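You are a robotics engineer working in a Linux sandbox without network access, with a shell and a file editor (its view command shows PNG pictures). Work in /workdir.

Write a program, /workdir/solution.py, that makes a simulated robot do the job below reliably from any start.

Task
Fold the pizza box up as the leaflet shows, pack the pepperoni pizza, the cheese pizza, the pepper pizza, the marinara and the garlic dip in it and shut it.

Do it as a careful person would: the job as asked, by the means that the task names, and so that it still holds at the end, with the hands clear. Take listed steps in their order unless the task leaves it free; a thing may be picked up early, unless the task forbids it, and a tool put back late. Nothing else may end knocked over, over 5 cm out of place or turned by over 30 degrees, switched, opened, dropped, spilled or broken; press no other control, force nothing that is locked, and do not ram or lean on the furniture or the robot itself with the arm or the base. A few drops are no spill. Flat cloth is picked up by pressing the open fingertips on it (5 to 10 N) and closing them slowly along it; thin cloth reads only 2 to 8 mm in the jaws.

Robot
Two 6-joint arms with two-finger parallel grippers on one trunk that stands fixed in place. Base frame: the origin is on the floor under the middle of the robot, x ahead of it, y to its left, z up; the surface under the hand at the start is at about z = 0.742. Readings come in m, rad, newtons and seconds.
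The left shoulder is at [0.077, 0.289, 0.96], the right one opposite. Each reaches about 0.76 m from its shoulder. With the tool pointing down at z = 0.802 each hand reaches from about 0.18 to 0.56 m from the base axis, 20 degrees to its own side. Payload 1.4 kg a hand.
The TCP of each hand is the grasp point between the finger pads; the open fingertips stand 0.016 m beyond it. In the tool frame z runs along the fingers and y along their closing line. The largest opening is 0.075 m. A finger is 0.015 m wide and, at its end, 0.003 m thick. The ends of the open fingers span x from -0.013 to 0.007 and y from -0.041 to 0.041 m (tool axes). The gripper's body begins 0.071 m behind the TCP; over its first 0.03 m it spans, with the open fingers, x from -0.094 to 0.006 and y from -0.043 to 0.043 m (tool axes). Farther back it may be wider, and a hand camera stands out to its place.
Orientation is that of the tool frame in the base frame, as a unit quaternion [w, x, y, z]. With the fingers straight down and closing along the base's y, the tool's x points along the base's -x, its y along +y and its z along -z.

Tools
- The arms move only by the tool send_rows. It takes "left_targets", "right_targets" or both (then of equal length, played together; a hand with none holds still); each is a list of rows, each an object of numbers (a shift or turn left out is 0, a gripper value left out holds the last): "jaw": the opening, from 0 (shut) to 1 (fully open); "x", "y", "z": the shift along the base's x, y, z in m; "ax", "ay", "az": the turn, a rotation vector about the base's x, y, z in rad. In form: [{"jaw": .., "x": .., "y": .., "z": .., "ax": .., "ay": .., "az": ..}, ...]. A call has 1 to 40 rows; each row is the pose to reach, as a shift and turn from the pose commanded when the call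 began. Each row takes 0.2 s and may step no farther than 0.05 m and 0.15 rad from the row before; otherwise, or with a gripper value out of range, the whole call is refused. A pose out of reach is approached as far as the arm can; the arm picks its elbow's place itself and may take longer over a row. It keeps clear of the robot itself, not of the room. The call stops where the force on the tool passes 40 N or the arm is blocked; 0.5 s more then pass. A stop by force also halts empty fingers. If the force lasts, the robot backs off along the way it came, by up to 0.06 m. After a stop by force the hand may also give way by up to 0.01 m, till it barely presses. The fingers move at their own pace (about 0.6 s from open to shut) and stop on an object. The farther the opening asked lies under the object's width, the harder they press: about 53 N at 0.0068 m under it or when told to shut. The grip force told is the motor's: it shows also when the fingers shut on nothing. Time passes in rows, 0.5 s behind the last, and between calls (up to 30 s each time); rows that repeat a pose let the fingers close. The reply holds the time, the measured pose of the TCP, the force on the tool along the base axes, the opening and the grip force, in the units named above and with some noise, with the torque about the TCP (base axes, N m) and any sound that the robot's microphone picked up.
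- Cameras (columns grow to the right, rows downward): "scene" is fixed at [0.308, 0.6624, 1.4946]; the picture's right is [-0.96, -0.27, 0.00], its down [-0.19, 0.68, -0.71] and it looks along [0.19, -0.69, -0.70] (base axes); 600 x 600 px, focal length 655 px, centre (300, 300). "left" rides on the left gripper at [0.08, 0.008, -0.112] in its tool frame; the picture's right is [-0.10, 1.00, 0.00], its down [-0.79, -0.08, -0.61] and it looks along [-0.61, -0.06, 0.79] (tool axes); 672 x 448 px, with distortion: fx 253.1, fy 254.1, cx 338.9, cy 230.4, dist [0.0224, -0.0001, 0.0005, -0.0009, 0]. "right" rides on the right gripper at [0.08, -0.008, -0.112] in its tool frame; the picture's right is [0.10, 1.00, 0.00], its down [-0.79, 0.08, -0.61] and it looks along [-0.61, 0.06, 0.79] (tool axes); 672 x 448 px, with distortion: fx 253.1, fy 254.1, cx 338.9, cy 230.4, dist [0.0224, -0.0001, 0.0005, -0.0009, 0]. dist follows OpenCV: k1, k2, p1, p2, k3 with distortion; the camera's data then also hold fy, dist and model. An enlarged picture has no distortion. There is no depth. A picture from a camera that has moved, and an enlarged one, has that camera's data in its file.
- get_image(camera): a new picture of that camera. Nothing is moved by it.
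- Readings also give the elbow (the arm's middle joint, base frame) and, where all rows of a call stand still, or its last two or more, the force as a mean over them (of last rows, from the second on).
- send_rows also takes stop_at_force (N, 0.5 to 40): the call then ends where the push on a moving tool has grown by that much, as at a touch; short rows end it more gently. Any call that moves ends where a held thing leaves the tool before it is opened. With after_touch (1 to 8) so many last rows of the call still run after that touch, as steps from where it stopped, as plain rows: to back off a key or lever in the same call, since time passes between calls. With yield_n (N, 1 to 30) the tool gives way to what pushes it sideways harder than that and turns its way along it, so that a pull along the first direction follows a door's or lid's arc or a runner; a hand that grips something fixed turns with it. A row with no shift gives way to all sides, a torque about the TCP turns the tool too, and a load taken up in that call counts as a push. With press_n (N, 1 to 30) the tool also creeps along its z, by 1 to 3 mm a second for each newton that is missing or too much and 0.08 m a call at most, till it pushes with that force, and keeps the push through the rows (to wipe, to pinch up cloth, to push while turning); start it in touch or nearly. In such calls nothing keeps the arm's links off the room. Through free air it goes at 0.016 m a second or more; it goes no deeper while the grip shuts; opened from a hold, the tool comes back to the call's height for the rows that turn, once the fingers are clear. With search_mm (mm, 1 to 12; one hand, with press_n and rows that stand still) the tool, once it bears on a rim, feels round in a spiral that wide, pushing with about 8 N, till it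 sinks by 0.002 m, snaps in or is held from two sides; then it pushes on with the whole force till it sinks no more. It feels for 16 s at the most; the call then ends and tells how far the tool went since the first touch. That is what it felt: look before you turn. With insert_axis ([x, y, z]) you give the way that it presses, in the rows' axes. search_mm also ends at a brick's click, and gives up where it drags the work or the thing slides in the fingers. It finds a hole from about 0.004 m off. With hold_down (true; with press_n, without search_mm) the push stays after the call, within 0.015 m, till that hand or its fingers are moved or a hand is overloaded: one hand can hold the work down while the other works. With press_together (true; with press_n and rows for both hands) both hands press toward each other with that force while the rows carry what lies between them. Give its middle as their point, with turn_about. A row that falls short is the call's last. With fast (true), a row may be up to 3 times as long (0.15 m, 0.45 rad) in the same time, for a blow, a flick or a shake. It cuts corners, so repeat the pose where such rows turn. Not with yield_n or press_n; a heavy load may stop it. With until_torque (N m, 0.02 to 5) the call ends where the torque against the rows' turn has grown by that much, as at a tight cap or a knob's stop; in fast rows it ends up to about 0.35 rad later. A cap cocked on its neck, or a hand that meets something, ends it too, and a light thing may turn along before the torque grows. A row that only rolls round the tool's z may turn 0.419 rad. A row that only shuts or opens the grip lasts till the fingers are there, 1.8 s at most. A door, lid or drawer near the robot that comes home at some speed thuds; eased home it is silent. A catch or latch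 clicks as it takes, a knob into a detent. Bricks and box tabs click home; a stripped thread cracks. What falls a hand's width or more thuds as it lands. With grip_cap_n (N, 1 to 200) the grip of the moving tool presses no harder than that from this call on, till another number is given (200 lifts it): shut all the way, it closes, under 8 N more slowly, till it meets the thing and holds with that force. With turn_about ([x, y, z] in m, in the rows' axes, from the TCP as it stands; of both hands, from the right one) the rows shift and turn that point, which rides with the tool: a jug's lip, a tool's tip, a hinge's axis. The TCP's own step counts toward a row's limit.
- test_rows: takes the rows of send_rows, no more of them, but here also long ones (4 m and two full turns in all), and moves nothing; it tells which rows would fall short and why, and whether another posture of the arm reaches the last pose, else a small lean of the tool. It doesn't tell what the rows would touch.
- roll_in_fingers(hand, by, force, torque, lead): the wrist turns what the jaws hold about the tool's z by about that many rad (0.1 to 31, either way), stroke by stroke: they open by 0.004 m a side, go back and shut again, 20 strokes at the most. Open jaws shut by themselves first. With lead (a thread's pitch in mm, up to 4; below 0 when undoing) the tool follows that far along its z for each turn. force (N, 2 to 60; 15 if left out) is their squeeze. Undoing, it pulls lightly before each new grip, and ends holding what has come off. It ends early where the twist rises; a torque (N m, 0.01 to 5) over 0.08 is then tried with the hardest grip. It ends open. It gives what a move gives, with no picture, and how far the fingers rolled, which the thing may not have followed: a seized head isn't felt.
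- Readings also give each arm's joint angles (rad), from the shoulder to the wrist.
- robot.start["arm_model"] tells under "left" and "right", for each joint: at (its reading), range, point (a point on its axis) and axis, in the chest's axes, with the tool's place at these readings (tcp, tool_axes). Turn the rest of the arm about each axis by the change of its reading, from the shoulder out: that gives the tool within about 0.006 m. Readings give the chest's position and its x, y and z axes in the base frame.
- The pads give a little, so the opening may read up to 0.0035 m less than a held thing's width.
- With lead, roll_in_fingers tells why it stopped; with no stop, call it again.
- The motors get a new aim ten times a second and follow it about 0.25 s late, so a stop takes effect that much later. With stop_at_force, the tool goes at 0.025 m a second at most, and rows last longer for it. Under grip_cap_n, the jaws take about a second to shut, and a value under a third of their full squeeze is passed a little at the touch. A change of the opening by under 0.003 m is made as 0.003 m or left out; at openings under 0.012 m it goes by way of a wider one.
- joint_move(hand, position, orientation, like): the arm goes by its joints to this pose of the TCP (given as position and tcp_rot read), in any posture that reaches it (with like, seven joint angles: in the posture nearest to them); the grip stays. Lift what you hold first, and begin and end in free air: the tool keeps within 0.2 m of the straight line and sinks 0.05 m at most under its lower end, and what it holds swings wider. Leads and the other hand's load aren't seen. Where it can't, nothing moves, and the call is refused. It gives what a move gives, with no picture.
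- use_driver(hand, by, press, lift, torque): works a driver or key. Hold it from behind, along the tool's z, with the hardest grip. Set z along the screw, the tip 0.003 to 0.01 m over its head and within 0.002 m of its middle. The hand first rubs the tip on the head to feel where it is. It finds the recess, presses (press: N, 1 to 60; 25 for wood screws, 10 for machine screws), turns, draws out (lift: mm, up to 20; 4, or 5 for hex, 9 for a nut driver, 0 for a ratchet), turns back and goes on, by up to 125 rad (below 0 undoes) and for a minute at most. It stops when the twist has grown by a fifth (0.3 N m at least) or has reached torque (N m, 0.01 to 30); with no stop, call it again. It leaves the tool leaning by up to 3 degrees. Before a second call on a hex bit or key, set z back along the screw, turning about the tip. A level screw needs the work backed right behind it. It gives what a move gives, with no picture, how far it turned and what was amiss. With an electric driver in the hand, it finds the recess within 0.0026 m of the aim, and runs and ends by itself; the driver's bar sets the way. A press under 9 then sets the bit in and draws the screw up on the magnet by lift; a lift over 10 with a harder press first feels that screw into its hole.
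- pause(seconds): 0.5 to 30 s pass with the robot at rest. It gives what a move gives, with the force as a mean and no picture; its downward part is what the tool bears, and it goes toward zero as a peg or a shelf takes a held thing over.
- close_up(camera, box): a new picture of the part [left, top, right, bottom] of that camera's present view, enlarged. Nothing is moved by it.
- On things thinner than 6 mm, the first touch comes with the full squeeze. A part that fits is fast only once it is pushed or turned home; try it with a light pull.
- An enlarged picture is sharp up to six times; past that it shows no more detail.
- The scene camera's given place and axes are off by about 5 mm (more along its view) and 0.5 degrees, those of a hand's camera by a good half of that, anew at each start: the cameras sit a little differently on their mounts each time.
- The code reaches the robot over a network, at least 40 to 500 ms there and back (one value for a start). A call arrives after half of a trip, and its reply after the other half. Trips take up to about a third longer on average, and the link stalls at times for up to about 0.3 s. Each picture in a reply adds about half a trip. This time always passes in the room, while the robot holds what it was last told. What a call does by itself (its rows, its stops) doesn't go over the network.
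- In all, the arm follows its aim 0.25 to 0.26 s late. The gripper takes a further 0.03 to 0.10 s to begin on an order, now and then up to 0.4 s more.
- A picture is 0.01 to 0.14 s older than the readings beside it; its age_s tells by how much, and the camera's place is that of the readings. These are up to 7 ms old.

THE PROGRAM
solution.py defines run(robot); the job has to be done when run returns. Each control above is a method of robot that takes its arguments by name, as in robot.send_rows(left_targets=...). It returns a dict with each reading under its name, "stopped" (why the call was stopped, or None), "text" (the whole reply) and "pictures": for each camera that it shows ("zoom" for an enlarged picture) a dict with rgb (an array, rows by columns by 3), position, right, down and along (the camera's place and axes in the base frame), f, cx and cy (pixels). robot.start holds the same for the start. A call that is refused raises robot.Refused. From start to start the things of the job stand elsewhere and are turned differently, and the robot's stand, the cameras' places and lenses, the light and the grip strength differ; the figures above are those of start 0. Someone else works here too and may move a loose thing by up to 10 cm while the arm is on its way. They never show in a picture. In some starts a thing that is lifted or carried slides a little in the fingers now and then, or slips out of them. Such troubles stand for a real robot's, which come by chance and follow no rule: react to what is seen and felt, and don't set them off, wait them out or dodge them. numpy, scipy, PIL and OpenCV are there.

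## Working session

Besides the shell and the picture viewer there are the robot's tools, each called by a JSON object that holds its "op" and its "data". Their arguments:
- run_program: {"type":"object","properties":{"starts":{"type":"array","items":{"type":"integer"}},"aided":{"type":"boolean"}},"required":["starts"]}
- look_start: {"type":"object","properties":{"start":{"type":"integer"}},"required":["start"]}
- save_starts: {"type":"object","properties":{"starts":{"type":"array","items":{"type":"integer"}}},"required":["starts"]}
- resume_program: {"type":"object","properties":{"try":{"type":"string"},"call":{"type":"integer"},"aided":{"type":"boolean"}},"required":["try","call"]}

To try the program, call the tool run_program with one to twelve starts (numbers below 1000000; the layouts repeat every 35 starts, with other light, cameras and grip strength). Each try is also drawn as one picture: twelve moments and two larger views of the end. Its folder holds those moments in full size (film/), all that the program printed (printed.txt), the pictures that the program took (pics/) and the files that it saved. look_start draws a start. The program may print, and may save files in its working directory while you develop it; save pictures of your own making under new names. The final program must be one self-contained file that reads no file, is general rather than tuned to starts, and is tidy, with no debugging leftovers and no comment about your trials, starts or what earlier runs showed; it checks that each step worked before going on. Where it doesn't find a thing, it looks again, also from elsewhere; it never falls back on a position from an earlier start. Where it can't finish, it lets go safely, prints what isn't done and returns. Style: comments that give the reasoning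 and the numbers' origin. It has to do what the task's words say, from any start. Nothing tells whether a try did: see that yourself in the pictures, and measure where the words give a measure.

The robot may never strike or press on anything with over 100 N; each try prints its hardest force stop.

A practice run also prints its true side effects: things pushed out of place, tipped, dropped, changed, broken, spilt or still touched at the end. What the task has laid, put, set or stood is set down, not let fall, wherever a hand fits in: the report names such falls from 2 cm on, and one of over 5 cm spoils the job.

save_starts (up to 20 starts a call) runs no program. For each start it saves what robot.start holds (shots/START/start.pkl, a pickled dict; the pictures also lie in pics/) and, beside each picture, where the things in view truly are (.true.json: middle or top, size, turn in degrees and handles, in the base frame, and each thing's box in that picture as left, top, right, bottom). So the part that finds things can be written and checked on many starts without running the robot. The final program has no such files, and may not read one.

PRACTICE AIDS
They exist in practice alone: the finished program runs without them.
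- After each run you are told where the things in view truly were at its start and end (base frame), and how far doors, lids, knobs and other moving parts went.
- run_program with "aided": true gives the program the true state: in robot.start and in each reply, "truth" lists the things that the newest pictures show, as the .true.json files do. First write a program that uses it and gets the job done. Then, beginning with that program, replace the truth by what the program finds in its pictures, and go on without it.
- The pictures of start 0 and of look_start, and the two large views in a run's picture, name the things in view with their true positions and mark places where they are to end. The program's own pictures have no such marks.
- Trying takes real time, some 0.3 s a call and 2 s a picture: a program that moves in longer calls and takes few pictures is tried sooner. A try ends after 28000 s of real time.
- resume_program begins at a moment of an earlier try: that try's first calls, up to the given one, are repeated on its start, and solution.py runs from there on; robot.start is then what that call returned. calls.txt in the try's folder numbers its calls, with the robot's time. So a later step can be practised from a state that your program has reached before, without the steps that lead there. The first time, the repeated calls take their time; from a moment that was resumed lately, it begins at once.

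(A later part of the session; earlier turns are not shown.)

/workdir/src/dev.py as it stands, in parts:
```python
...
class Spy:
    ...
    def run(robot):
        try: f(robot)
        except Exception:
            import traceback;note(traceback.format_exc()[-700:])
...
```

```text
truly, parts that move: pizza box front wall turns from 90 (shut) to 0 (open) degrees: -0 at the start, -3.3 to 90.7 on the way, 89.4 at the end; pizza box wall top turns from 90 (shut) to 0 (open) degrees: -0 at the start, -0.1 to 88.4 on the way, 86.4 at the end; pizza box left front ear turns from 90 (shut) to 0 (open) degrees: -0 at the start, -47.3 to 137.3 on the way, 89.6 at the end; pizza box left side turns from 90 (shut) to 0 (open) degrees: 0 at the start, 0 to 152.9 on the way, 89.3 at the end; pizza box inner wall turns from 90 (shut) to 0 (open) degrees: 0 at the start, 0 to 155 on the way, 92.7 at the end; pizza box right front ear turns from 90 (shut) to 0 (open) degrees: -0 at the start, -27.8 to 140 on the way, 89.6 at the end; pizza box right side turns from 90 (shut) to 0 (open) degrees: 0 at the start, 0 to 147.8 on the way, 90.4 at the end; pizza box back wall turns from 90 (shut) to 0 (open) degrees: -0 at the start, -1.3 to 90.5 on the way, 87.5 at the end

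start 4: the program ran to its end; ended at 3055 s after 898 calls; force stops 1, the hardest at 43 N; side effects: none; picture: runs/077_start4/film.png
truly, at the start (base frame, m): pizza box middle [0.402, -0.183, 0.742], turned -87.0 degrees; pepperoni pizza middle [0.569, 0.097, 0.758], turned -85.0 degrees; pizza box inside top [0.404, -0.183, 0.743], turned -87.0 degrees; cheese pizza middle [0.495, 0.091, 0.758], turned -83.0 degrees; pepper pizza middle [0.421, 0.086, 0.758], turned -86.0 degrees; marinara middle [0.346, 0.12, 0.759], turned -86.0 degrees; garlic dip middle [0.352, 0.04, 0.759], turned -86.0 degrees; pizza box left front ear middle [0.294, -0.072, 0.742], turned to -0.0 degrees (shut 90.0, open 0.0); pizza box front wall middle [0.301, -0.188, 0.742], turned to -0.0 degrees (shut 90.0, open 0.0); pizza box wall top middle [0.273, -0.19, 0.742], turned to -0.0 degrees (shut 90.0, open 0.0); pizza box left side middle [0.396, -0.067, 0.742], turned to 0.0 degrees (shut 90.0, open 0.0); wooden serving board middle [0.454, 0.088, 0.744], turned -86.0 degrees; pizza box inner wall middle [0.246, -0.191, 0.742], turned to 0.0 degrees (shut 90.0, open 0.0); orange t-shirt middle [0.35, 0.328, 0.767], its own corners (two of the hem, then the upper outer ends) [[0.378, 0.275, 0.746], [0.329, 0.296, 0.742], [0.382, 0.341, 0.742], [0.205, 0.311, 0.748]], the middle of its top edge [0.307, 0.363, 0.742], 20% lying open; pizza box left back ear middle [0.497, -0.063, 0.742], turned to 0.0 degrees (shut 90.0, open 0.0); pizza box right front ear middle [0.305, -0.304, 0.742], turned to -0.0 degrees (shut 90.0, open 0.0)
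truly, at the end (base frame, m): pizza box middle [0.34, -0.204, 0.742], turned -64.0 degrees; pepperoni pizza middle [0.339, -0.156, 0.753], turned 27.0 degrees; pizza box inside top [0.341, -0.204, 0.743], turned -64.0 degrees; cheese pizza middle [0.369, -0.199, 0.753], turned 26.0 degrees; pepper pizza middle [0.388, -0.247, 0.753], turned -156.0 degrees; marinara middle [0.324, -0.262, 0.754], turned -109.0 degrees; garlic dip middle [0.283, -0.19, 0.754], turned -9.0 degrees; pizza box lid flap middle [0.396, -0.177, 0.927], turned to 61.2 degrees (shut 90.0, open 0.0); pizza box lid middle [0.425, -0.163, 0.85], turned to 50.2 degrees (shut 90.0, open 0.0); orange t-shirt middle [0.35, 0.328, 0.767], its own corners (two of the hem, then the upper outer ends) [[0.378, 0.275, 0.746], [0.329, 0.296, 0.742], [0.382, 0.341, 0.742], [0.205, 0.311, 0.748]], the middle of its top edge [0.307, 0.363, 0.742], 20% lying open; pizza box left lid wing middle [0.37, -0.093, 0.85], turned to 89.7 degrees (shut 90.0, open 0.0); pizza box right lid wing middle [0.447, -0.25, 0.85], turned to 87.4 degrees (shut 90.0, open 0.0); pizza box wall top middle [0.274, -0.237, 0.791], turned to 86.8 degrees (shut 90.0, open 0.0); pizza box left back ear middle [0.378, -0.114, 0.767], turned to 87.4 degrees (shut 90.0, open 0.0); pizza box left side middle [0.299, -0.122, 0.767], turned to 89.1 degrees (shut 90.0, open 0.0); pizza box inner wall middle [0.277, -0.235, 0.767], turned to 92.3 degrees (shut 90.0, open 0.0)
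truly, parts that move: pizza box left front ear turns from 90 (shut) to 0 (open) degrees: -0 at the start, -43.9 to 137.2 on the way, 89.6 at the end; pizza box front wall turns from 90 (shut) to 0 (open) degrees: -0 at the start, -4.8 to 90.7 on the way, 89.4 at the end; pizza box wall top turns from 90 (shut) to 0 (open) degrees: -0 at the start, -0.1 to 88.9 on the way, 86.8 at the end; pizza box left side turns from 90 (shut) to 0 (open) degrees: 0 at the start, 0 to 152 on the way, 89.1 at the end; pizza box inner wall turns from 90 (shut) to 0 (open) degrees: 0 at the start, 0 to 154.9 on the way, 92.3 at the end; pizza box left back ear turns from 90 (shut) to 0 (open) degrees: 0 at the start, -44.4 to 146.2 on the way, 87.4 at the end; pizza box right front ear turns from 90 (shut) to 0 (open) degrees: -0 at the start, -42.3 to 140.1 on the way, 89.6 at the end; pizza box right side turns from 90 (shut) to 0 (open) degrees: 0 at the start, -0.4 to 151.7 on the way, 89.6 at the end
Trouble when trying to fold the right side up: stopped in row 7 (right hand): the force on the tool passed its limit at 43 N (the readings are from after the stop); the commanded pose is now the measured one
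Trouble when trying to shut the lid: the lid is stuck

start 5: the program ran to its end; ended at 2532 s after 784 calls; force stops 0; side effects: none; picture: runs/077_start5/film.png
truly, at the start (base frame, m): pizza box middle [0.381, -0.106, 0.732], turned -77.0 degrees; pepperoni pizza middle [0.661, 0.173, 0.748], turned -87.0 degrees; pizza box inside top [0.383, -0.105, 0.734], turned -77.0 degrees; cheese pizza middle [0.587, 0.17, 0.748], turned -85.0 degrees; pepper pizza middle [0.513, 0.168, 0.748], turned -88.0 degrees; marinara middle [0.44, 0.206, 0.749], turned -88.0 degrees; garlic dip middle [0.443, 0.126, 0.749], turned -88.0 degrees; pizza box front wall middle [0.282, -0.129, 0.732], turned to -0.0 degrees (shut 90.0, open 0.0); pizza box wall top middle [0.255, -0.136, 0.732], turned to -0.0 degrees (shut 90.0, open 0.0); pizza box inner wall middle [0.229, -0.142, 0.732], turned to -0.0 degrees (shut 90.0, open 0.0); pizza box left front ear middle [0.254, -0.017, 0.732], turned to -0.0 degrees (shut 90.0, open 0.0); pizza box right front ear middle [0.308, -0.243, 0.732], turned to -0.0 degrees (shut 90.0, open 0.0); pizza box left side middle [0.354, 0.007, 0.732], turned to 0.0 degrees (shut 90.0, open 0.0); pizza box right side middle [0.408, -0.219, 0.732], turned to 0.0 degrees (shut 90.0, open 0.0); pizza box back wall middle [0.479, -0.082, 0.732], turned to -0.0 degrees (shut 90.0, open 0.0); orange t-shirt middle [0.442, 0.41, 0.757], its own corners (two of the hem, then the upper outer ends) [[0.466, 0.356, 0.737], [0.419, 0.381, 0.733], [0.475, 0.421, 0.732], [0.296, 0.405, 0.738]], the middle of its top edge [0.402, 0.449, 0.733], 20% lying open
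truly, at the end (base frame, m): pizza box middle [0.348, -0.111, 0.732], turned -76.0 degrees; pizza box inside top [0.35, -0.111, 0.734], turned -76.0 degrees; marinara middle [0.322, -0.16, 0.744], turned 19.0 degrees; pizza box lid middle [0.355, -0.109, 0.781], turned to 92.9 degrees (shut 90.0, open 0.0); pizza box wall top middle [0.277, -0.129, 0.782], turned to 84.0 degrees (shut 90.0, open 0.0); pizza box lid flap middle [0.285, -0.127, 0.761], turned to 86.8 degrees (shut 90.0, open 0.0); pizza box left lid wing middle [0.331, -0.026, 0.762], turned to 90.7 degrees (shut 90.0, open 0.0); pizza box inner wall middle [0.28, -0.128, 0.758], turned to 95.2 degrees (shut 90.0, open 0.0); pizza box front wall middle [0.273, -0.13, 0.757], turned to 89.4 degrees (shut 90.0, open 0.0); pizza box left side middle [0.326, -0.022, 0.757], turned to 89.3 degrees (shut 90.0, open 0.0); pizza box back wall middle [0.423, -0.092, 0.757], turned to 87.4 degrees (shut 90.0, open 0.0); pizza box left back ear middle [0.404, -0.031, 0.757], turned to 89.4 degrees (shut 90.0, open 0.0); pizza box right lid wing middle [0.373, -0.195, 0.762], turned to 87.8 degrees (shut 90.0, open 0.0); pizza box right front ear middle [0.292, -0.189, 0.757], turned to 89.6 degrees (shut 90.0, open 0.0); pizza box right side middle [0.37, -0.2, 0.757], turned to 89.3 degrees (shut 90.0, open 0.0); folded orange t-shirt middle [0.439, -0.36, 0.762], turned -86.0 degrees
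truly, parts that move: pizza box front wall turns from 90 (shut) to 0 (open) degrees: -0 at the start, -4.6 to 90.7 on the way, 89.4 at the end; pizza box wall top turns from 90 (shut) to 0 (open) degrees: -0 at the start, -0.3 to 85.9 on the way, 84 at the end; pizza box inner wall turns from 90 (shut) to 0 (open) degrees: -0 at the start, -0 to 155 on the way, 95.2 at the end; pizza box left front ear turns from 90 (shut) to 0 (open) degrees: -0 at the start, -42.6 to 137.2 on the way, 89.6 at the end; pizza box right front ear turns from 90 (shut) to 0 (open) degrees: -0 at the start, -25.4 to 139.9 on the way, 89.6 at the end; pizza box left side turns from 90 (shut) to 0 (open) degrees: 0 at the start, 0 to 151.7 on the way, 89.3 at the end; pizza box right side turns from 90 (shut) to 0 (open) degrees: 0 at the start, 0 to 146.9 on the way, 89.3 at the end; pizza box back wall turns from 90 (shut) to 0 (open) degrees: -0 at the start, -1.3 to 90.5 on the way, 87.4 at the end

start 6: the program ran to its end; ended at 2744 s after 861 calls; force stops 0; side effects: none; picture: runs/077_start6/film.png
truly, at the start (base frame, m): pizza box middle [0.375, -0.102, 0.747], turned -97.0 degrees; pepperoni pizza middle [0.534, 0.157, 0.763], turned -84.0 degrees; pizza box inside top [0.377, -0.102, 0.748], turned -97.0 degrees; cheese pizza middle [0.46, 0.15, 0.763], turned -82.0 degrees; pepper pizza middle [0.387, 0.144, 0.763], turned -85.0 degrees; marinara middle [0.311, 0.178, 0.764], turned -85.0 degrees; garlic dip middle [0.318, 0.098, 0.764], turned -85.0 degrees; pizza box front wall middle [0.274, -0.09, 0.747], turned to -0.0 degrees (shut 90.0, open 0.0); pizza box wall top middle [0.247, -0.087, 0.747], turned to -0.0 degrees (shut 90.0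, open 0.0); pizza box inner wall middle [0.22, -0.083, 0.747], turned to 0.0 degrees (shut 90.0, open 0.0); pizza box right front ear middle [0.259, -0.205, 0.747], turned to -0.0 degrees (shut 90.0, open 0.0); pizza box right side middle [0.361, -0.218, 0.747], turned to 0.0 degrees (shut 90.0, open 0.0); pizza box left front ear middle [0.287, 0.025, 0.747], turned to -0.0 degrees (shut 90.0, open 0.0); pizza box left side middle [0.389, 0.013, 0.747], turned to 0.0 degrees (shut 90.0, open 0.0); pizza box back wall middle [0.476, -0.114, 0.747], turned to -0.0 degrees (shut 90.0, open 0.0); pizza box right back ear middle [0.461, -0.229, 0.747], turned to 0.0 degrees (shut 90.0, open 0.0)
truly, at the end (base frame, m): pizza box middle [0.349, -0.097, 0.747], turned -76.0 degrees; pizza box inside top [0.35, -0.097, 0.748], turned -76.0 degrees; pizza box lid middle [0.356, -0.095, 0.794], turned to 94.2 degrees (shut 90.0, open 0.0); folded orange t-shirt middle [0.328, -0.38, 0.776], turned -87.0 degrees; pizza box wall top middle [0.277, -0.114, 0.796], turned to 84.6 degrees (shut 90.0, open 0.0); folded orange t-shirt middle [0.327, -0.388, 0.756], turned -89.0 degrees; pizza box back wall middle [0.424, -0.079, 0.772], turned to 87.5 degrees (shut 90.0, open 0.0); pizza box right lid wing middle [0.374, -0.181, 0.775], turned to 88.0 degrees (shut 90.0, open 0.0); pizza box lid flap middle [0.285, -0.112, 0.771], turned to 85.5 degrees (shut 90.0, open 0.0); pizza box left lid wing middle [0.333, -0.012, 0.775], turned to 91.6 degrees (shut 90.0, open 0.0); pizza box inner wall middle [0.281, -0.113, 0.772], turned to 94.5 degrees (shut 90.0, open 0.0); pizza box right side middle [0.37, -0.186, 0.772], turned to 90.8 degrees (shut 90.0, open 0.0); pizza box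 front wall middle [0.274, -0.115, 0.772], turned to 89.4 degrees (shut 90.0, open 0.0); pizza box left side middle [0.327, -0.008, 0.772], turned to 89.7 degrees (shut 90.0, open 0.0); prize tray middle [0.548, -0.36, 0.76], turned -93.0 degrees; wooden serving board middle [0.42, 0.147, 0.749], turned -85.0 degrees
truly, parts that move: pizza box front wall turns from 90 (shut) to 0 (open) degrees: -0 at the start, -5.8 to 90.7 on the way, 89.4 at the end; pizza box wall top turns from 90 (shut) to 0 (open) degrees: -0 at the start, -0.2 to 86.6 on the way, 84.6 at the end; pizza box inner wall turns from 90 (shut) to 0 (open) degrees: 0 at the start, 0 to 154.8 on the way, 94.5 at the end; pizza box right front ear turns from 90 (shut) to 0 (open) degrees: -0 at the start, -28.9 to 139.7 on the way, 89.6 at the end; pizza box right side turns from 90 (shut) to 0 (open) degrees: 0 at the start, 0 to 148.5 on the way, 90.8 at the end; pizza box left front ear turns from 90 (shut) to 0 (open) degrees: -0 at the start, -45.3 to 140.5 on the way, 89.6 at the end; pizza box left side turns from 90 (shut) to 0 (open) degrees: 0 at the start, 0 to 152.4 on the way, 89.7 at the end; pizza box back wall turns from 90 (shut) to 0 (open) degrees: -0 at the start, -1.6 to 90.5 on the way, 87.5 at the end
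Trouble when trying to fold the lid's left flap: the box doesn't stay in its place
Trouble when trying to fold the lid's front flap: the box doesn't stay in its place

start 8: the program ran to its end; ended at 3076 s after 984 calls; force stops 1, the hardest at 40 N; side effects: none; picture: runs/077_start8/film.png
truly, at the start (base frame, m): pizza box middle [0.366, -0.204, 0.748], turned -100.0 degrees; pepperoni pizza middle [0.534, 0.052, 0.764], turned -91.0 degrees; pizza box inside top [0.368, -0.204, 0.75], turned -100.0 degrees; cheese pizza middle [0.46, 0.054, 0.764], turned -89.0 degrees; pepper pizza middle [0.386, 0.056, 0.764], turned -92.0 degrees; marinara middle [0.315, 0.098, 0.765], turned -91.0 degrees; garlic dip middle [0.313, 0.018, 0.765], turned -91.0 degrees; pizza box right side middle [0.347, -0.318, 0.748], turned to 0.0 degrees (shut 90.0, open 0.0); pizza box back wall middle [0.466, -0.221, 0.748], turned to -0.0 degrees (shut 90.0, open 0.0); orange t-shirt middle [0.338, 0.302, 0.773], its own corners (two of the hem, then the upper outer ends) [[0.361, 0.247, 0.752], [0.315, 0.273, 0.748], [0.372, 0.312, 0.748], [0.192, 0.301, 0.754]], the middle of its top edge [0.3, 0.342, 0.748], 20% lying open; pizza box front wall middle [0.267, -0.187, 0.748], turned to -0.0 degrees (shut 90.0, open 0.0); pizza box right back ear middle [0.446, -0.335, 0.748], turned to 0.0 degrees (shut 90.0, open 0.0); pizza box left side middle [0.386, -0.089, 0.748], turned to 0.0 degrees (shut 90.0, open 0.0); pizza box wall top middle [0.239, -0.182, 0.748], turned to -0.0 degrees (shut 90.0, open 0.0); pizza box right front ear middle [0.246, -0.301, 0.748], turned to -0.0 degrees (shut 90.0, open 0.0); pizza box left back ear middle [0.485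, -0.106, 0.748], turned to 0.0 degrees (shut 90.0, open 0.0)
truly, at the end (base frame, m): pizza box middle [0.343, -0.196, 0.748], turned -67.0 degrees; pizza box inside top [0.344, -0.196, 0.75], turned -67.0 degrees; pizza box lid middle [0.348, -0.194, 0.794], turned to 92.9 degrees (shut 90.0, open 0.0); pizza box wall top middle [0.275, -0.225, 0.798], turned to 85.7 degrees (shut 90.0, open 0.0); pizza box left lid wing middle [0.312, -0.115, 0.775], turned to 91.3 degrees (shut 90.0, open 0.0); pizza box left side middle [0.308, -0.112, 0.773], turned to 90.7 degrees (shut 90.0, open 0.0); pizza box inner wall middle [0.278, -0.223, 0.774], turned to 93.5 degrees (shut 90.0, open 0.0); pizza box lid flap middle [0.282, -0.222, 0.771], turned to 87.2 degrees (shut 90.0, open 0.0); pizza box front wall middle [0.272, -0.226, 0.773], turned to 89.4 degrees (shut 90.0, open 0.0); folded orange t-shirt middle [0.301, -0.468, 0.778], turned -95.0 degrees; pizza box back wall middle [0.414, -0.167, 0.773], turned to 89.5 degrees (shut 90.0, open 0.0); pizza box right side middle [0.378, -0.281, 0.773], turned to 89.5 degrees (shut 90.0, open 0.0); pizza box right lid wing middle [0.379, -0.276, 0.775], turned to 88.0 degrees (shut 90.0, open 0.0); folded orange t-shirt middle [0.303, -0.485, 0.757], turned -95.0 degrees; pizza box right back ear middle [0.435, -0.228, 0.773], turned to 89.6 degrees (shut 90.0, open 0.0); prize tray middle [0.528, -0.463, 0.762], turned -92.0 degrees
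truly, parts that move: pizza box right side turns from 90 (shut) to 0 (open) degrees: 0 at the start, 0 to 144.7 on the way, 89.5 at the end; pizza box back wall turns from 90 (shut) to 0 (open) degrees: -0 at the start, -1.9 to 90.5 on the way, 89.5 at the end; pizza box front wall turns from 90 (shut) to 0 (open) degrees: -0 at the start, -0.6 to 90.7 on the way, 89.4 at the end; pizza box right back ear turns from 90 (shut) to 0 (open) degrees: 0 at the start, -19.9 to 146.8 on the way, 89.6 at the end; pizza box left side turns from 90 (shut) to 0 (open) degrees: 0 at the start, 0 to 153.3 on the way, 90.7 at the end; pizza box wall top turns from 90 (shut) to 0 (open) degrees: -0 at the start, -3.9 to 87.8 on the way, 85.7 at the end; pizza box right front ear turns from 90 (shut) to 0 (open) degrees: -0 at the start, -19.5 to 139.9 on the way, 89.6 at the end; pizza box left back ear turns from 90 (shut) to 0 (open) degrees: 0 at the start, -49.2 to 146.6 on the way, 89.6 at the end
Trouble when trying to roll the front wall over and lock it: the front wall hasn't rolled over

start 9: the program ran to its end; ended at 2941 s after 865 calls; force stops 0; side effects: none; picture: runs/077_start9/film.png
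truly, at the start (base frame, m): pizza box middle [0.425, -0.095, 0.746], turned -97.0 degrees; pepperoni pizza middle [0.621, 0.171, 0.762], turned -84.0 degrees; pizza box inside top [0.426, -0.095, 0.747], turned -97.0 degrees; cheese pizza middle [0.547, 0.163, 0.762], turned -82.0 degrees; pepper pizza middle [0.474, 0.156, 0.762], turned -85.0 degrees; marinara middle [0.398, 0.189, 0.763], turned -84.0 degrees; garlic dip middle [0.406, 0.109, 0.763], turned -84.0 degrees; pizza box front wall middle [0.324, -0.083, 0.746], turned to -0.0 degrees (shut 90.0, open 0.0); pizza box wall top middle [0.296, -0.08, 0.746], turned to -0.0 degrees (shut 90.0, open 0.0); pizza box inner wall middle [0.269, -0.077, 0.746], turned to 0.0 degrees (shut 90.0, open 0.0); pizza box right front ear middle [0.309, -0.199, 0.746], turned to -0.0 degrees (shut 90.0, open 0.0); pizza box left front ear middle [0.336, 0.032, 0.746], turned to -0.0 degrees (shut 90.0, open 0.0); orange t-shirt middle [0.386, 0.393, 0.771], its own corners (two of the hem, then the upper outer ends) [[0.414, 0.34, 0.75], [0.365, 0.362, 0.746], [0.418, 0.406, 0.745], [0.241, 0.377, 0.751]], the middle of its top edge [0.344, 0.429, 0.746], 20% lying open; pizza box right side middle [0.411, -0.211, 0.746], turned to 0.0 degrees (shut 90.0, open 0.0); wooden serving board middle [0.507, 0.159, 0.748], turned -84.0 degrees; pizza box left side middle [0.438, 0.02, 0.746], turned to 0.0 degrees (shut 90.0, open 0.0)
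truly, at the end (base frame, m): pizza box middle [0.348, -0.091, 0.746], turned -73.0 degrees; pepperoni pizza middle [0.361, -0.036, 0.757], turned 18.0 degrees; pizza box inside top [0.35, -0.091, 0.747], turned -73.0 degrees; cheese pizza middle [0.375, -0.086, 0.757], turned 17.0 degrees; pepper pizza middle [0.391, -0.133, 0.757], turned 16.0 degrees; marinara middle [0.326, -0.142, 0.758], turned 24.0 degrees; garlic dip middle [0.302, -0.064, 0.758], turned 22.0 degrees; pizza box lid flap middle [0.404, -0.074, 0.938], turned to 29.6 degrees (shut 90.0, open 0.0); pizza box left lid wing middle [0.391, 0.012, 0.852], turned to 91.2 degrees (shut 90.0, open 0.0); pizza box lid middle [0.434, -0.065, 0.854], turned to 52.1 degrees (shut 90.0, open 0.0); pizza box right lid wing middle [0.441, -0.155, 0.852], turned to 87.7 degrees (shut 90.0, open 0.0); pizza box wall top middle [0.278, -0.112, 0.795], turned to 85.3 degrees (shut 90.0, open 0.0); folded orange t-shirt middle [0.435, -0.374, 0.775], turned -83.0 degrees; pizza box left side middle [0.322, -0.003, 0.77], turned to 89.2 degrees (shut 90.0, open 0.0); pizza box inner wall middle [0.281, -0.111, 0.771], turned to 93.8 degrees (shut 90.0, open 0.0); pizza box left back ear middle [0.401, -0.008, 0.771], turned to 86.6 degrees (shut 90.0, open 0.0)
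truly, parts that move: pizza box front wall turns from 90 (shut) to 0 (open) degrees: -0 at the start, -0.2 to 90.7 on the way, 89.4 at the end; pizza box wall top turns from 90 (shut) to 0 (open) degrees: -0 at the start, -0.3 to 87.6 on the way, 85.3 at the end; pizza box inner wall turns from 90 (shut) to 0 (open) degrees: 0 at the start, 0 to 154.9 on the way, 93.8 at the end; pizza box right front ear turns from 90 (shut) to 0 (open) degrees: -0 at the start, -18.1 to 139.9 on the way, 89.7 at the end; pizza box left front ear turns from 90 (shut) to 0 (open) degrees: -0 at the start, -44.2 to 139.8 on the way, 89.6 at the end; pizza box right side turns from 90 (shut) to 0 (open) degrees: 0 at the start, 0 to 144.1 on the way, 89.3 at the end; pizza box left side turns from 90 (shut) to 0 (open) degrees: 0 at the start, 0 to 152.1 on the way, 89.2 at the end; pizza box right back ear turns from 90 (shut) to 0 (open) degrees: 0 at the start, -18.4 to 153.6 on the way, 88.7 at the end
Trouble when trying to fold the lid's front flap: the right hand has missed the card
Trouble when trying to shut the lid: the lid is stuck

start 10: the program ran to its end; ended at 2595 s after 795 calls; force stops 0; side effects: none; picture: runs/077_start10/film.png
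truly, at the start (base frame, m): pizza box middle [0.381, -0.158, 0.737], turned -94.0 degrees; pepperoni pizza middle [0.582, 0.08, 0.753], turned -96.0 degrees; pizza box inside top [0.383, -0.158, 0.738], turned -94.0 degrees; cheese pizza middle [0.509, 0.088, 0.753], turned -94.0 degrees; pepper pizza middle [0.435, 0.096, 0.753], turned -97.0 degrees; marinara middle [0.368, 0.144, 0.754], turned -96.0 degrees; garlic dip middle [0.359, 0.065, 0.754], turned -96.0 degrees; orange t-shirt middle [0.399, 0.347, 0.762], its own corners (two of the hem, then the upper outer ends) [[0.416, 0.289, 0.741], [0.373, 0.32, 0.737], [0.434, 0.352, 0.736], [0.254, 0.362, 0.742]], the middle of its top edge [0.366, 0.391, 0.737], 20% lying open; pizza box left front ear middle [0.286, -0.036, 0.737], turned to -0.0 degrees (shut 90.0, open 0.0); pizza box wall top middle [0.252, -0.15, 0.737], turned to -0.0 degrees (shut 90.0, open 0.0); pizza box front wall middle [0.28, -0.152, 0.737], turned to -0.0 degrees (shut 90.0, open 0.0); pizza box inner wall middle [0.225, -0.148, 0.737], turned to 0.0 degrees (shut 90.0, open 0.0); wooden serving board middle [0.468, 0.093, 0.739], turned -96.0 degrees; pizza box left side middle [0.388, -0.042, 0.737], turned to 0.0 degrees (shut 90.0, open 0.0); pizza box right front ear middle [0.271, -0.268, 0.737], turned to -0.0 degrees (shut 90.0, open 0.0); yo-yo middle [0.592, 0.209, 0.751], turned -96.0 degrees
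truly, at the end (base frame, m): pizza box middle [0.349, -0.155, 0.737], turned -69.0 degrees; pizza box inside top [0.351, -0.154, 0.738], turned -69.0 degrees; pizza box lid middle [0.356, -0.152, 0.784], turned to 93.6 degrees (shut 90.0, open 0.0); pizza box left lid wing middle [0.321, -0.072, 0.766], turned to 90.4 degrees (shut 90.0, open 0.0); pizza box left side middle [0.316, -0.069, 0.761], turned to 89.4 degrees (shut 90.0, open 0.0); pizza box wall top middle [0.281, -0.182, 0.786], turned to 86.2 degrees (shut 90.0, open 0.0); pizza box left back ear middle [0.394, -0.068, 0.762], turned to 89.4 degrees (shut 90.0, open 0.0); pizza box lid flap middle [0.289, -0.179, 0.763], turned to 86.1 degrees (shut 90.0, open 0.0); folded orange t-shirt middle [0.286, -0.413, 0.766], turned -95.0 degrees; pizza box inner wall middle [0.284, -0.18, 0.762], turned to 93.0 degrees (shut 90.0, open 0.0); pizza box back wall middle [0.421, -0.126, 0.761], turned to 87.5 degrees (shut 90.0, open 0.0); pizza box front wall middle [0.278, -0.183, 0.761], turned to 89.4 degrees (shut 90.0, open 0.0); folded orange t-shirt middle [0.283, -0.421, 0.746], turned -98.0 degrees; pizza box right lid wing middle [0.385, -0.235, 0.766], turned to 88.0 degrees (shut 90.0, open 0.0); pizza box right side middle [0.383, -0.24, 0.761], turned to 90.4 degrees (shut 90.0, open 0.0); prize tray middle [0.504, -0.43, 0.75], turned -96.0 degrees
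truly, parts that move: pizza box left front ear turns from 90 (shut) to 0 (open) degrees: -0 at the start, -43.4 to 137.4 on the way, 89.6 at the end; pizza box wall top turns from 90 (shut) to 0 (open) degrees: -0 at the start, -0 to 88.1 on the way, 86.2 at the end; pizza box front wall turns from 90 (shut) to 0 (open) degrees: -0 at the start, -0 to 90.7 on the way, 89.4 at the end; pizza box inner wall turns from 90 (shut) to 0 (open) degrees: 0 at the start, 0 to 155.1 on the way, 93 at the end; pizza box left side turns from 90 (shut) to 0 (open) degrees: 0 at the start, 0 to 151.9 on the way, 89.4 at the end; pizza box right front ear turns from 90 (shut) to 0 (open) degrees: -0 at the start, -41.7 to 140 on the way, 89.6 at the end; pizza box right side turns from 90 (shut) to 0 (open) degrees: 0 at the start, 0 to 151.4 on the way, 90.4 at the end; pizza box right back ear turns from 90 (shut) to 0 (open) degrees: 0 at the start, -42.2 to 154.3 on the way, 89.5 at the end

start 11: the program ran to its end; ended at 2673 s after 832 calls; force stops 0; side effects: none; picture: runs/077_start11/film.png
truly, at the start (base frame, m): pizza box middle [0.408, -0.094, 0.747], turned -96.0 degrees; pepperoni pizza middle [0.57, 0.16, 0.763], turned -91.0 degrees; pizza box inside top [0.409, -0.095, 0.748], turned -96.0 degrees; cheese pizza middle [0.496, 0.162, 0.763], turned -89.0 degrees; pepper pizza middle [0.422, 0.164, 0.763], turned -92.0 degrees; marinara middle [0.351, 0.206, 0.764], turned -92.0 degrees; garlic dip middle [0.349, 0.126, 0.764], turned -92.0 degrees; pizza box front wall middle [0.307, -0.083, 0.747], turned to -0.0 degrees (shut 90.0, open 0.0); pizza box wall top middle [0.279, -0.08, 0.747], turned to -0.0 degrees (shut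 90.0, open 0.0); pizza box inner wall middle [0.252, -0.077, 0.747], turned to 0.0 degrees (shut 90.0, open 0.0); pizza box right front ear middle [0.293, -0.198, 0.747], turned to -0.0 degrees (shut 90.0, open 0.0); pizza box right side middle [0.395, -0.21, 0.747], turned to 0.0 degrees (shut 90.0, open 0.0); pizza box left front ear middle [0.319, 0.032, 0.747], turned to -0.0 degrees (shut 90.0, open 0.0); pizza box left side middle [0.421, 0.021, 0.747], turned to 0.0 degrees (shut 90.0, open 0.0); orange t-shirt middle [0.371, 0.416, 0.772], its own corners (two of the hem, then the upper outer ends) [[0.393, 0.361, 0.751], [0.347, 0.387, 0.747], [0.404, 0.425, 0.746], [0.225, 0.417, 0.752]], the middle of its top edge [0.333, 0.456, 0.747], 20% lying open; wooden serving board middle [0.455, 0.163, 0.749], turned -92.0 degrees
truly, at the end (base frame, m): pizza box middle [0.349, -0.087, 0.747], turned -79.0 degrees; pizza box inside top [0.351, -0.086, 0.748], turned -79.0 degrees; pizza box lid middle [0.356, -0.085, 0.794], turned to 93.8 degrees (shut 90.0, open 0.0); folded orange t-shirt middle [0.326, -0.359, 0.776], turned -93.0 degrees; pizza box wall top middle [0.277, -0.101, 0.796], turned to 85.4 degrees (shut 90.0, open 0.0); folded orange t-shirt middle [0.327, -0.365, 0.755], turned -94.0 degrees; pizza box back wall middle [0.426, -0.072, 0.771], turned to 87.5 degrees (shut 90.0, open 0.0); pizza box left lid wing middle [0.337, -0.001, 0.775], turned to 91.5 degrees (shut 90.0, open 0.0); pizza box lid flap middle [0.285, -0.099, 0.772], turned to 86.0 degrees (shut 90.0, open 0.0); pizza box inner wall middle [0.281, -0.1, 0.772], turned to 93.7 degrees (shut 90.0, open 0.0); pizza box right lid wing middle [0.371, -0.172, 0.775], turned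 to 87.8 degrees (shut 90.0, open 0.0); pizza box left side middle [0.332, 0.003, 0.771], turned to 89.4 degrees (shut 90.0, open 0.0); pizza box front wall middle [0.274, -0.102, 0.771], turned to 89.4 degrees (shut 90.0, open 0.0); pizza box right side middle [0.367, -0.177, 0.771], turned to 89.4 degrees (shut 90.0, open 0.0); pizza box right front ear middle [0.289, -0.162, 0.772], turned to 89.6 degrees (shut 90.0, open 0.0); prize tray middle [0.552, -0.346, 0.76], turned -91.0 degrees
truly, parts that move: pizza box front wall turns from 90 (shut) to 0 (open) degrees: -0 at the start, -3.8 to 90.7 on the way, 89.4 at the end; pizza box wall top turns from 90 (shut) to 0 (open) degrees: -0 at the start, -0.3 to 87.6 on the way, 85.4 at the end; pizza box inner wall turns from 90 (shut) to 0 (open) degrees: 0 at the start, 0 to 154.9 on the way, 93.7 at the end; pizza box right front ear turns from 90 (shut) to 0 (open) degrees: -0 at the start, -16.8 to 139.8 on the way, 89.6 at the end; pizza box right side turns from 90 (shut) to 0 (open) degrees: 0 at the start, 0 to 143.6 on the way, 89.4 at the end; pizza box left front ear turns from 90 (shut) to 0 (open) degrees: -0 at the start, -51.3 to 139.8 on the way, 89.6 at the end; pizza box left side turns from 90 (shut) to 0 (open) degrees: 0 at the start, 0 to 154.1 on the way, 89.4 at the end; pizza box right back ear turns from 90 (shut) to 0 (open) degrees: 0 at the start, -17.2 to 154 on the way, 89.4 at the end
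Trouble when trying to raise the back wall and the lid: no arm can get there

start 12: the program ran to its end; ended at 3235 s after 967 calls; force stops 1, the hardest at 40 N; side effects: none; picture: runs/077_start12/film.png
truly, at the start (base frame, m): pizza box middle [0.35, -0.038, 0.739], turned -97.0 degrees; pepperoni pizza middle [0.585, 0.218, 0.755], turned -84.0 degrees; pizza box inside top [0.351, -0.038, 0.74], turned -97.0 degrees; cheese pizza middle [0.511, 0.211, 0.755], turned -82.0 degrees; pepper pizza middle [0.437, 0.204, 0.755], turned -85.0 degrees; marinara middle [0.362, 0.237, 0.756], turned -85.0 degrees; garlic dip middle [0.369, 0.157, 0.756], turned -85.0 degrees; pizza box front wall middle [0.249, -0.025, 0.739], turned to -0.0 degrees (shut 90.0, open 0.0); pizza box wall top middle [0.221, -0.022, 0.739], turned to -0.0 degrees (shut 90.0, open 0.0); pizza box inner wall middle [0.194, -0.018, 0.739], turned to -0.0 degrees (shut 90.0, open 0.0); pizza box right front ear middle [0.234, -0.14, 0.739], turned to -0.0 degrees (shut 90.0, open 0.0); wooden serving board middle [0.47, 0.207, 0.741], turned -85.0 degrees; pizza box right side middle [0.336, -0.153, 0.739], turned to 0.0 degrees (shut 90.0, open 0.0); orange t-shirt middle [0.35, 0.442, 0.764], its own corners (two of the hem, then the upper outer ends) [[0.378, 0.389, 0.743], [0.329, 0.41, 0.739], [0.383, 0.454, 0.739], [0.205, 0.426, 0.745]], the middle of its top edge [0.308, 0.478, 0.739], 20% lying open; pizza box left front ear middle [0.262, 0.09, 0.739], turned to -0.0 degrees (shut 90.0, open 0.0); pizza box left side middle [0.364, 0.078, 0.739], turned to 0.0 degrees (shut 90.0, open 0.0)
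truly, at the end (base frame, m): pizza box middle [0.275, 0.05, 0.739], turned -74.0 degrees; pepperoni pizza middle [0.288, 0.105, 0.75], turned 16.0 degrees; pizza box inside top [0.277, 0.051, 0.74], turned -74.0 degrees; cheese pizza middle [0.305, 0.05, 0.75], turned -165.0 degrees; pepper pizza middle [0.32, 0.0, 0.75], turned 16.0 degrees; marinara middle [0.253, -0.003, 0.751], turned 25.0 degrees; garlic dip middle [0.227, 0.076, 0.751], turned 24.0 degrees; orange t-shirt middle [0.35, 0.442, 0.764], its own corners (two of the hem, then the upper outer ends) [[0.378, 0.389, 0.743], [0.329, 0.41, 0.739], [0.383, 0.454, 0.739], [0.205, 0.426, 0.745]], the middle of its top edge [0.308, 0.478, 0.739], 20% lying open; folded orange t-shirt middle [0.397, -0.325, 0.769], turned -83.0 degrees; folded orange t-shirt middle [0.395, -0.333, 0.748], turned -86.0 degrees; pizza box left lid wing middle [0.365, 0.169, 0.852], turned to 84.7 degrees (shut 90.0, open 0.0); wooden serving board middle [0.461, 0.236, 0.741], turned -95.0 degrees; pizza box left back ear middle [0.327, 0.133, 0.764], turned to 91.0 degrees (shut 90.0, open 0.0); crayons middle [0.547, 0.451, 0.747], turned -79.0 degrees; yo-yo middle [0.567, 0.347, 0.753], turned -85.0 degrees; pizza box lid flap middle [0.417, 0.092, 0.923], turned to 66.1 degrees (shut 90.0, open 0.0)
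truly, parts that move: pizza box front wall turns from 90 (shut) to 0 (open) degrees: -0 at the start, -0.4 to 90.7 on the way, 89.4 at the end; pizza box wall top turns from 90 (shut) to 0 (open) degrees: -0 at the start, -0.3 to 86.8 on the way, 85 at the end; pizza box inner wall turns from 90 (shut) to 0 (open) degrees: -0 at the start, -0 to 155 on the way, 94.2 at the end; pizza box right front ear turns from 90 (shut) to 0 (open) degrees: -0 at the start, -19.3 to 140.1 on the way, 89.6 at the end; pizza box right side turns from 90 (shut) to 0 (open) degrees: 0 at the start, 0 to 144.7 on the way, 91.6 at the end; pizza box left front ear turns from 90 (shut) to 0 (open) degrees: -0 at the start, -49.9 to 140.3 on the way, 89.6 at the end; pizza box left side turns from 90 (shut) to 0 (open) degrees: 0 at the start, 0 to 153.7 on the way, 89.2 at the end; pizza box right back ear turns from 90 (shut) to 0 (open) degrees: 0 at the start, -19.7 to 154.9 on the way, 89.3 at the end
Trouble when trying to fold the left side up: the right hand has missed the card
Trouble when trying to shut the lid: the lid is stuck
Trouble when trying to shut the lid: the lid is stuck

start 14: the program ran to its end; ended at 2567 s after 797 calls; force stops 0; side effects: none; picture: runs/077_start14/film.png
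truly, at the start (base frame, m): pizza box middle [0.374, -0.145, 0.749], turned -76.0 degrees; pepperoni pizza middle [0.571, 0.135, 0.764], turned -86.0 degrees; pizza box inside top [0.376, -0.145, 0.75], turned -76.0 degrees; cheese pizza middle [0.497, 0.131, 0.764], turned -85.0 degrees; pepper pizza middle [0.423, 0.128, 0.764], turned -88.0 degrees; marinara middle [0.349, 0.164, 0.766], turned -87.0 degrees; garlic dip middle [0.353, 0.084, 0.766], turned -87.0 degrees; pizza box left front ear middle [0.247, -0.057, 0.749], turned to -0.0 degrees (shut 90.0, open 0.0); pizza box left side middle [0.347, -0.032, 0.749], turned to 0.0 degrees (shut 90.0, open 0.0); orange t-shirt middle [0.348, 0.369, 0.774], its own corners (two of the hem, then the upper outer ends) [[0.373, 0.315, 0.753], [0.325, 0.339, 0.749], [0.381, 0.38, 0.748], [0.202, 0.361, 0.754]], the middle of its top edge [0.308, 0.407, 0.749], 20% lying open; pizza box front wall middle [0.276, -0.17, 0.749], turned to -0.0 degrees (shut 90.0, open 0.0); pizza box wall top middle [0.249, -0.176, 0.749], turned to -0.0 degrees (shut 90.0, open 0.0); pizza box inner wall middle [0.222, -0.183, 0.749], turned to 0.0 degrees (shut 90.0, open 0.0); wooden serving board middle [0.456, 0.129, 0.751], turned -87.0 degrees; pizza box left back ear middle [0.445, -0.009, 0.749], turned to 0.0 degrees (shut 90.0, open 0.0); pizza box back wall middle [0.473, -0.121, 0.749], turned to -0.0 degrees (shut 90.0, open 0.0)
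truly, at the end (base frame, m): pizza box middle [0.35, -0.148, 0.749], turned -69.0 degrees; pizza box inside top [0.352, -0.148, 0.75], turned -69.0 degrees; pizza box lid middle [0.357, -0.146, 0.797], turned to 93.2 degrees (shut 90.0, open 0.0); pizza box wall top middle [0.282, -0.175, 0.798], turned to 88.0 degrees (shut 90.0, open 0.0); folded orange t-shirt middle [0.356, -0.411, 0.778], turned -83.0 degrees; pizza box lid flap middle [0.29, -0.172, 0.776], turned to 86.5 degrees (shut 90.0, open 0.0); pizza box left lid wing middle [0.322, -0.066, 0.778], turned to 91.3 degrees (shut 90.0, open 0.0); pizza box inner wall middle [0.285, -0.174, 0.774], turned to 91.2 degrees (shut 90.0, open 0.0); pizza box left side middle [0.317, -0.063, 0.773], turned to 89.3 degrees (shut 90.0, open 0.0); pizza box front wall middle [0.279, -0.176, 0.773], turned to 89.4 degrees (shut 90.0, open 0.0); folded orange t-shirt middle [0.359, -0.417, 0.757], turned -86.0 degrees; pizza box back wall middle [0.423, -0.12, 0.773], turned to 87.4 degrees (shut 90.0, open 0.0); pizza box left back ear middle [0.395, -0.062, 0.773], turned to 89.4 degrees (shut 90.0, open 0.0); pizza box right lid wing middle [0.386, -0.228, 0.778], turned to 87.8 degrees (shut 90.0, open 0.0); pizza box right side middle [0.384, -0.234, 0.773], turned to 89.5 degrees (shut 90.0, open 0.0); prize tray middle [0.575, -0.381, 0.762], turned -87.0 degrees
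truly, parts that move: pizza box left front ear turns from 90 (shut) to 0 (open) degrees: -0 at the start, -51.4 to 137.7 on the way, 89.6 at the end; pizza box left side turns from 90 (shut) to 0 (open) degrees: 0 at the start, 0 to 154.1 on the way, 89.3 at the end; pizza box front wall turns from 90 (shut) to 0 (open) degrees: -0 at the start, -0.1 to 90.7 on the way, 89.4 at the end; pizza box wall top turns from 90 (shut) to 0 (open) degrees: -0 at the start, -0 to 90.1 on the way, 88 at the end; pizza box inner wall turns from 90 (shut) to 0 (open) degrees: 0 at the start, 0 to 154.9 on the way, 91.2 at the end; pizza box left back ear turns from 90 (shut) to 0 (open) degrees: 0 at the start, -51.9 to 152.5 on the way, 89.4 at the end; pizza box back wall turns from 90 (shut) to 0 (open) degrees: -0 at the start, -1.3 to 90.5 on the way, 87.4 at the end; pizza box right front ear turns from 90 (shut) to 0 (open) degrees: -0 at the start, -28.6 to 140 on the way, 89.6 at the end
Trouble when trying to fold the lid's front flap: a path is out of the right arm's reach
```

```bash
cd /workdir
tools/sm 077 | cut -c1-170; for s in 1 4 9 12; do echo == $s; V=LOST W=190 tools/lg 077_start$s 16 17 | grep -v "^ *[~^F]\|^ *try\|^ *def" | sed -E 's/ rot \[[^]]*\]//; s/ F \[[^]]*\]//' | tail -n 22; done
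```

```text
1: | 92 | 89 | 84 | 56 85 | 74 87 | 44 87 | 1 | 90 | 88 T | 13 67 | 42 | 5 | 11 | 6 | 5 | 7 T 
10: | 90 | 90 | 83 | 55 85 | 76 92 | 91 | 1 | 88 | 87 | 66 | 43 | 4 | 7 | 9 | 7 | 7 | 181 
11: | 92 | 85 | 36 84 | 46 85 | 85 92 | 86 | 1 | 90 | 87 | 69 T | 8 42 | 5 | 7 | 5 | 6 | 4 | 179 
12: T | 26 91 | 87 | 45 85 | 46 85 | 85 91 | 76 92 | 1 | 87 | 86 88 | 69 | 42 | 10 | 7 | 11 | 5 | 2 T | 62 T 
14: | 91 | 88 | 83 | 67 84 | 63 87 | 91 | 1 | 90 | 88 T | 43 67 | 42 | 6 | 6 | 8 | 6 | 6 | 181 
2: | 89 | 88 | 80 | 68 85 | 63 87 | 54 87 | 1 | 89 | 87 | 67 | 41 | 10 | 3 | 5 | 8 | 6 | 179 
3: | 91 | 87 | 83 | 55 81 | 76 92 | 91 | 1 | 89 | 88 | 123 | 42 | 7 | 10 | 7 | 6 | 5 | 180 
4: | 91 T | 0 89 | 83 | 68 85 | 64 87 | 54 88 | 1 | 90 | 87 | 65 | 40 | 10 | 6 | 4 | 3 | 7 | 87 T 172 
5: | 90 | 87 | 83 | 55 84 | 64 87 | 91 | 1 | 89 | 88 | 66 | 41 | 5 | 2 | 7 | 8 | 7 | 180 
6: | 90 | 88 | 37 85 | 46 85 | 75 92 | 86 | 1 T | 0 90 | 88 T | 46 64 | 42 | 10 | 8 | 10 | 7 | 6 | 180 
8: | 91 | 86 | 83 | 57 85 | 74 87 | 44 87 T | 0 0 1 | 90 | 87 | 66 | 42 | 4 | 2 | 11 | 6 | 4 | 180 
9: | 90 | 85 | 36 84 | 46 85 | 86 91 | 87 | 1 | 91 | 87 T | 123 | 42 | 5 | 10 | 6 | 7 | 5 T | 62 173 
== 1
 look 787_right q=0.82 E dbox=[1.4 -5.1 -1. -0.5] 
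shut 14.66 left ['(1 49)', '(-1 0 33)', '(1 12 15 33)']
 look 789_right q=0.89 E dbox=[-1.2 -4.5 -0.9 -0.6] 
#795 work [-0.8 0.9 1.7] l tip [179.1 37.7 104.2] err [-1.1 -3.4 1.2] gap 74.1/0.0 T R=92 rbe=88
#800 work [-0.7 1.1 1.4] l tip [92.2 53. 158.6] err [0.2 0.7 -1.6] gap 74.1/0.0 T lid=4 rbe=89
#806 work [-1.9 0. 1.3] l tip [-0.9 61.3 156.9] err [1.1 3.3 -2.4] gap 74.3/0.7 T lid=17 box=(344 -148 735 y13 t0)
#812 work [-1.8 0.4 -0.3] l tip [-41.5 54.9 135.7] err [1.9 -3.1 3.9] gap 74.3/0.7 T lid=40 box=(344 -148 734 y13 t0)
 snap 813 
#820 work [-1.9 -0.8 -3.5] l tip [-43.8 47. 126.8] err [16.6 -11. 15.8] gap 74.3/1.5 T lid=41 rf=87 box=(339 -153 734 y16 t0)
 snap 821 
TROUBLE shut the lid the lid is stuck
rouble("the lid is stuck")
<run_path>.Trouble: the lid is stuck

During handling of the above exception, another exception occurred:

Traceback (most recent call last):
<run_path>.Trouble: the box isn't to be found

== 4
#812 work [-0.7 -1.6 -1. ] l tip [-31. 57.4 122.7] err [-0.8 -0.6 1.6] gap 59.4/0.0 T lid=62 box=(363 -181 742 y12 t0)
#817 work [3.2 -1.4 -2. ] l tip [-26.1 58.4 93.2] err [-5. 0.4 0.5] gap 59.8/1.5 T lid=72 lip=56
#824 work [4.9 -0.8 -2.4] l tip [-29.1 57.5 71. ] err [-0.8 -0.5 1.9] gap 59.8/2.2 T lid=84 lip=49
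 snap 825 
#828 work [1.3 -1.7 -2.9] l tip [-37. 61.3 64.5] err [-3.9 3.3 -2. ] gap 68.8/0.5 T lip=50
#831 work [0.7 -2.6 -2.8] l tip [-35.7 60.8 65.5] err [2.3 2.8 -3.6] gap 71.6/0.1 T lid=83 lip=54
#837 work [-0.5 -1.5 -4.5] l tip [-43.3 50.8 65.9] err [4.3 -7.2 7.8] gap 71.6/0.1 T lid=85 lip=45
 snap 838 
 snap 843 T lid=84 lip=50
 look 845_scene q=0.91 E back=82(65) lid=92(58) lip=86(50) lbe=84(88) dbox=[17.5 3.4 -1.7 -0.2] T back=65 lbe=88 lid=58 rbe=88 rf=87
 look 864_left q=0.44/0.76back,front,inner/0.75back,front,inner E top=82(87) inner=97(92) lid=41(50) lip=85(61) dbox=[12.5 1.8 -1.6 0. ] 
JOB shut the lid #0 -> 87
shut 15.35 left ['(1 49)', '(-1 0 33)', '(1 12 15 33)']
 look 867_right q=0.83 E top=82(87) inner=97(92) lid=45(50) lip=84(61) dbox=[8.3 1.3 -1.5 -0.6] 
#876 work [0.5 -0.8 -0.1] l tip [80.1 58. 134.3] err [-2.5 1. -0.2] gap 74.5/0.0 T R=91
#879 work [0.7 -1.5 -1.1] l tip [4.2 59.7 144.6] err [0.9 1.7 -0.6] gap 74.5/0.1 T lid=57
#880 work [0.6 -1.8 -1.1] l tip [-1.8 57.6 156.9] err [0.2 -0.4 -2.4] gap 74.5/0.1 
#886 work [-1.9 -1.9 -2.8] l tip [-24.9 54.1 147.3] err [18.5 -3.9 15.5] gap 74.9/1.9 T lf=90 lid=58 rbe=93 rf=88 box=(359 -180 742 y14 t0)
 snap 887 
TROUBLE shut the lid the lid is stuck
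 look 897_right q=0.85/0.86back,lid E top=82(87) inner=97(92) lid=104(50) lip=84(61) T lid=50
JOB shut the lid #1 -> 172
== 9
#816 work [0. -0.2 -0.6] l tip [41.7 58.4 156.9] err [1.1 0.4 -0.5] gap 73.9/0.2 T lid=25
#818 work [0.2 -0.7 -1. ] l tip [-0.6 60.7 157. ] err [1.4 2.7 -2.3] gap 74.1/0.3 T lid=29
#821 work [0. -1.8 -2.1] l tip [-40.3 57.7 132.6] err [3.1 -0.3 0.8] gap 74.1/0.4 T lid=44 top=85
 snap 822 
#825 work [-0.5 -0.3 -1.1] l tip [-58.8 57.7 113.4] err [1.7 -0.3 2.4] gap 74.1/0.5 T lid=59 rf=87 box=(346 -86 746 y21 t0)
 snap 826 T lid=60
 look 827_left q=0.82 
 look 829_right q=0.91 E lbe=85(90) T back=90 lbe=90
MARK swung call 830 t 2824.60
#832 stop r tip [99.1 35.6 -3.6] err [0.4 -3.1 -2.6] gap 0.0/25.2 T rbe=90
#835 work [0.1 -0.9 -1.6] l tip [-41.8 58.7 108.6] err [-2.5 0.7 -0. ] gap 59.6/0.0 T lid=62
#839 work [2.4 -1. -2.8] l tip [-20.6 58.3 93.7] err [0.5 0.3 1. ] gap 59.8/0.9 T back=86 lbe=89 lid=77 rbe=89 box=(348 -85 746 y20 t0)
#842 work [2.9 -1.2 -3. ] l tip [-27.8 59.1 68.6] err [0.5 1.1 -0.5] gap 59.8/0.9 T back=87 lf=91 lid=88 lip=36 box=(349 -84 746 y20 t0)
 snap 843 
#846 work [1.7 -1.9 -2.8] l tip [-36.1 62.9 63.6] err [-3. 4.9 -2.9] gap 68.9/0.4 T lip=35
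#847 work [1.6 -2. -3.3] l tip [-35.4 59.2 68.1] err [2.6 1.2 -1. ] gap 72.8/0.1 T lid=84
#853 work [0.1 -1.9 -4.8] l tip [-45.1 52.1 63.8] err [2.5 -5.9 5.7] gap 72.8/0.0 T back=90 lbe=90 lid=87 lip=30
 snap 854 
 snap 859 T back=87 lbe=89 lid=84
 look 861_scene q=0.44/0.85back,lid E lid=93?(54) lip=86(30) T back=56 lbe=87 lid=54 rf=88
 look 864_left q=0.42/0.73/0.85back,lid E lid=113(52) lip=86(30) T lid=52 box=(348 -91 746 y17 t0)
JOB shut the lid #1 -> 173
== 12
 look 908_left q=0.78 T box=(353 -35 739 y0 t0)
shut 13.04 left ['(1 49)', '(-1 0 33)', '(1 12 15 33)']
#919 work [0.3 0.1 1.5] l tip [138.6 46.5 125.4] err [-3.1 -0.5 -1.4] gap 73.7/0.1 T box=(353 -34 739 y0 t0)
#925 work [-0. 0.2 0.6] l tip [45.7 58.8 159.3] err [0.3 0.8 1.3] gap 73.7/0.1 T lid=25
#927 work [-0.2 0. 0.2] l tip [-1.8 58.6 160.3] err [0.2 0.6 1. ] gap 73.7/0.3 T lid=29
#931 work [-1.5 -0.5 -1.2] l tip [-34.6 56.5 136.5] err [8.8 -1.5 4.7] gap 73.9/1.7 T lid=40 box=(353 -33 739 y0 t0)
 snap 932 
#939 work [-2.7 0.3 -2.9] l tip [-39.2 49.1 125.6] err [21.3 -8.9 14.7] gap 73.9/2.0 T lid=41 rf=85 box=(347 -35 739 y2 t0)
 snap 940 
TROUBLE shut the lid the lid is stuck
 TEXT stopped in row 7 (left hand): the held thing left the tool; the commanded pose is now the measured one
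rouble("the lid is stuck")
<run_path>.Trouble: the lid is stuck

During handling of the above exception, another exception occurred:

Traceback (most recent call last):
<run_path>.Trouble: the box isn't to be found
```

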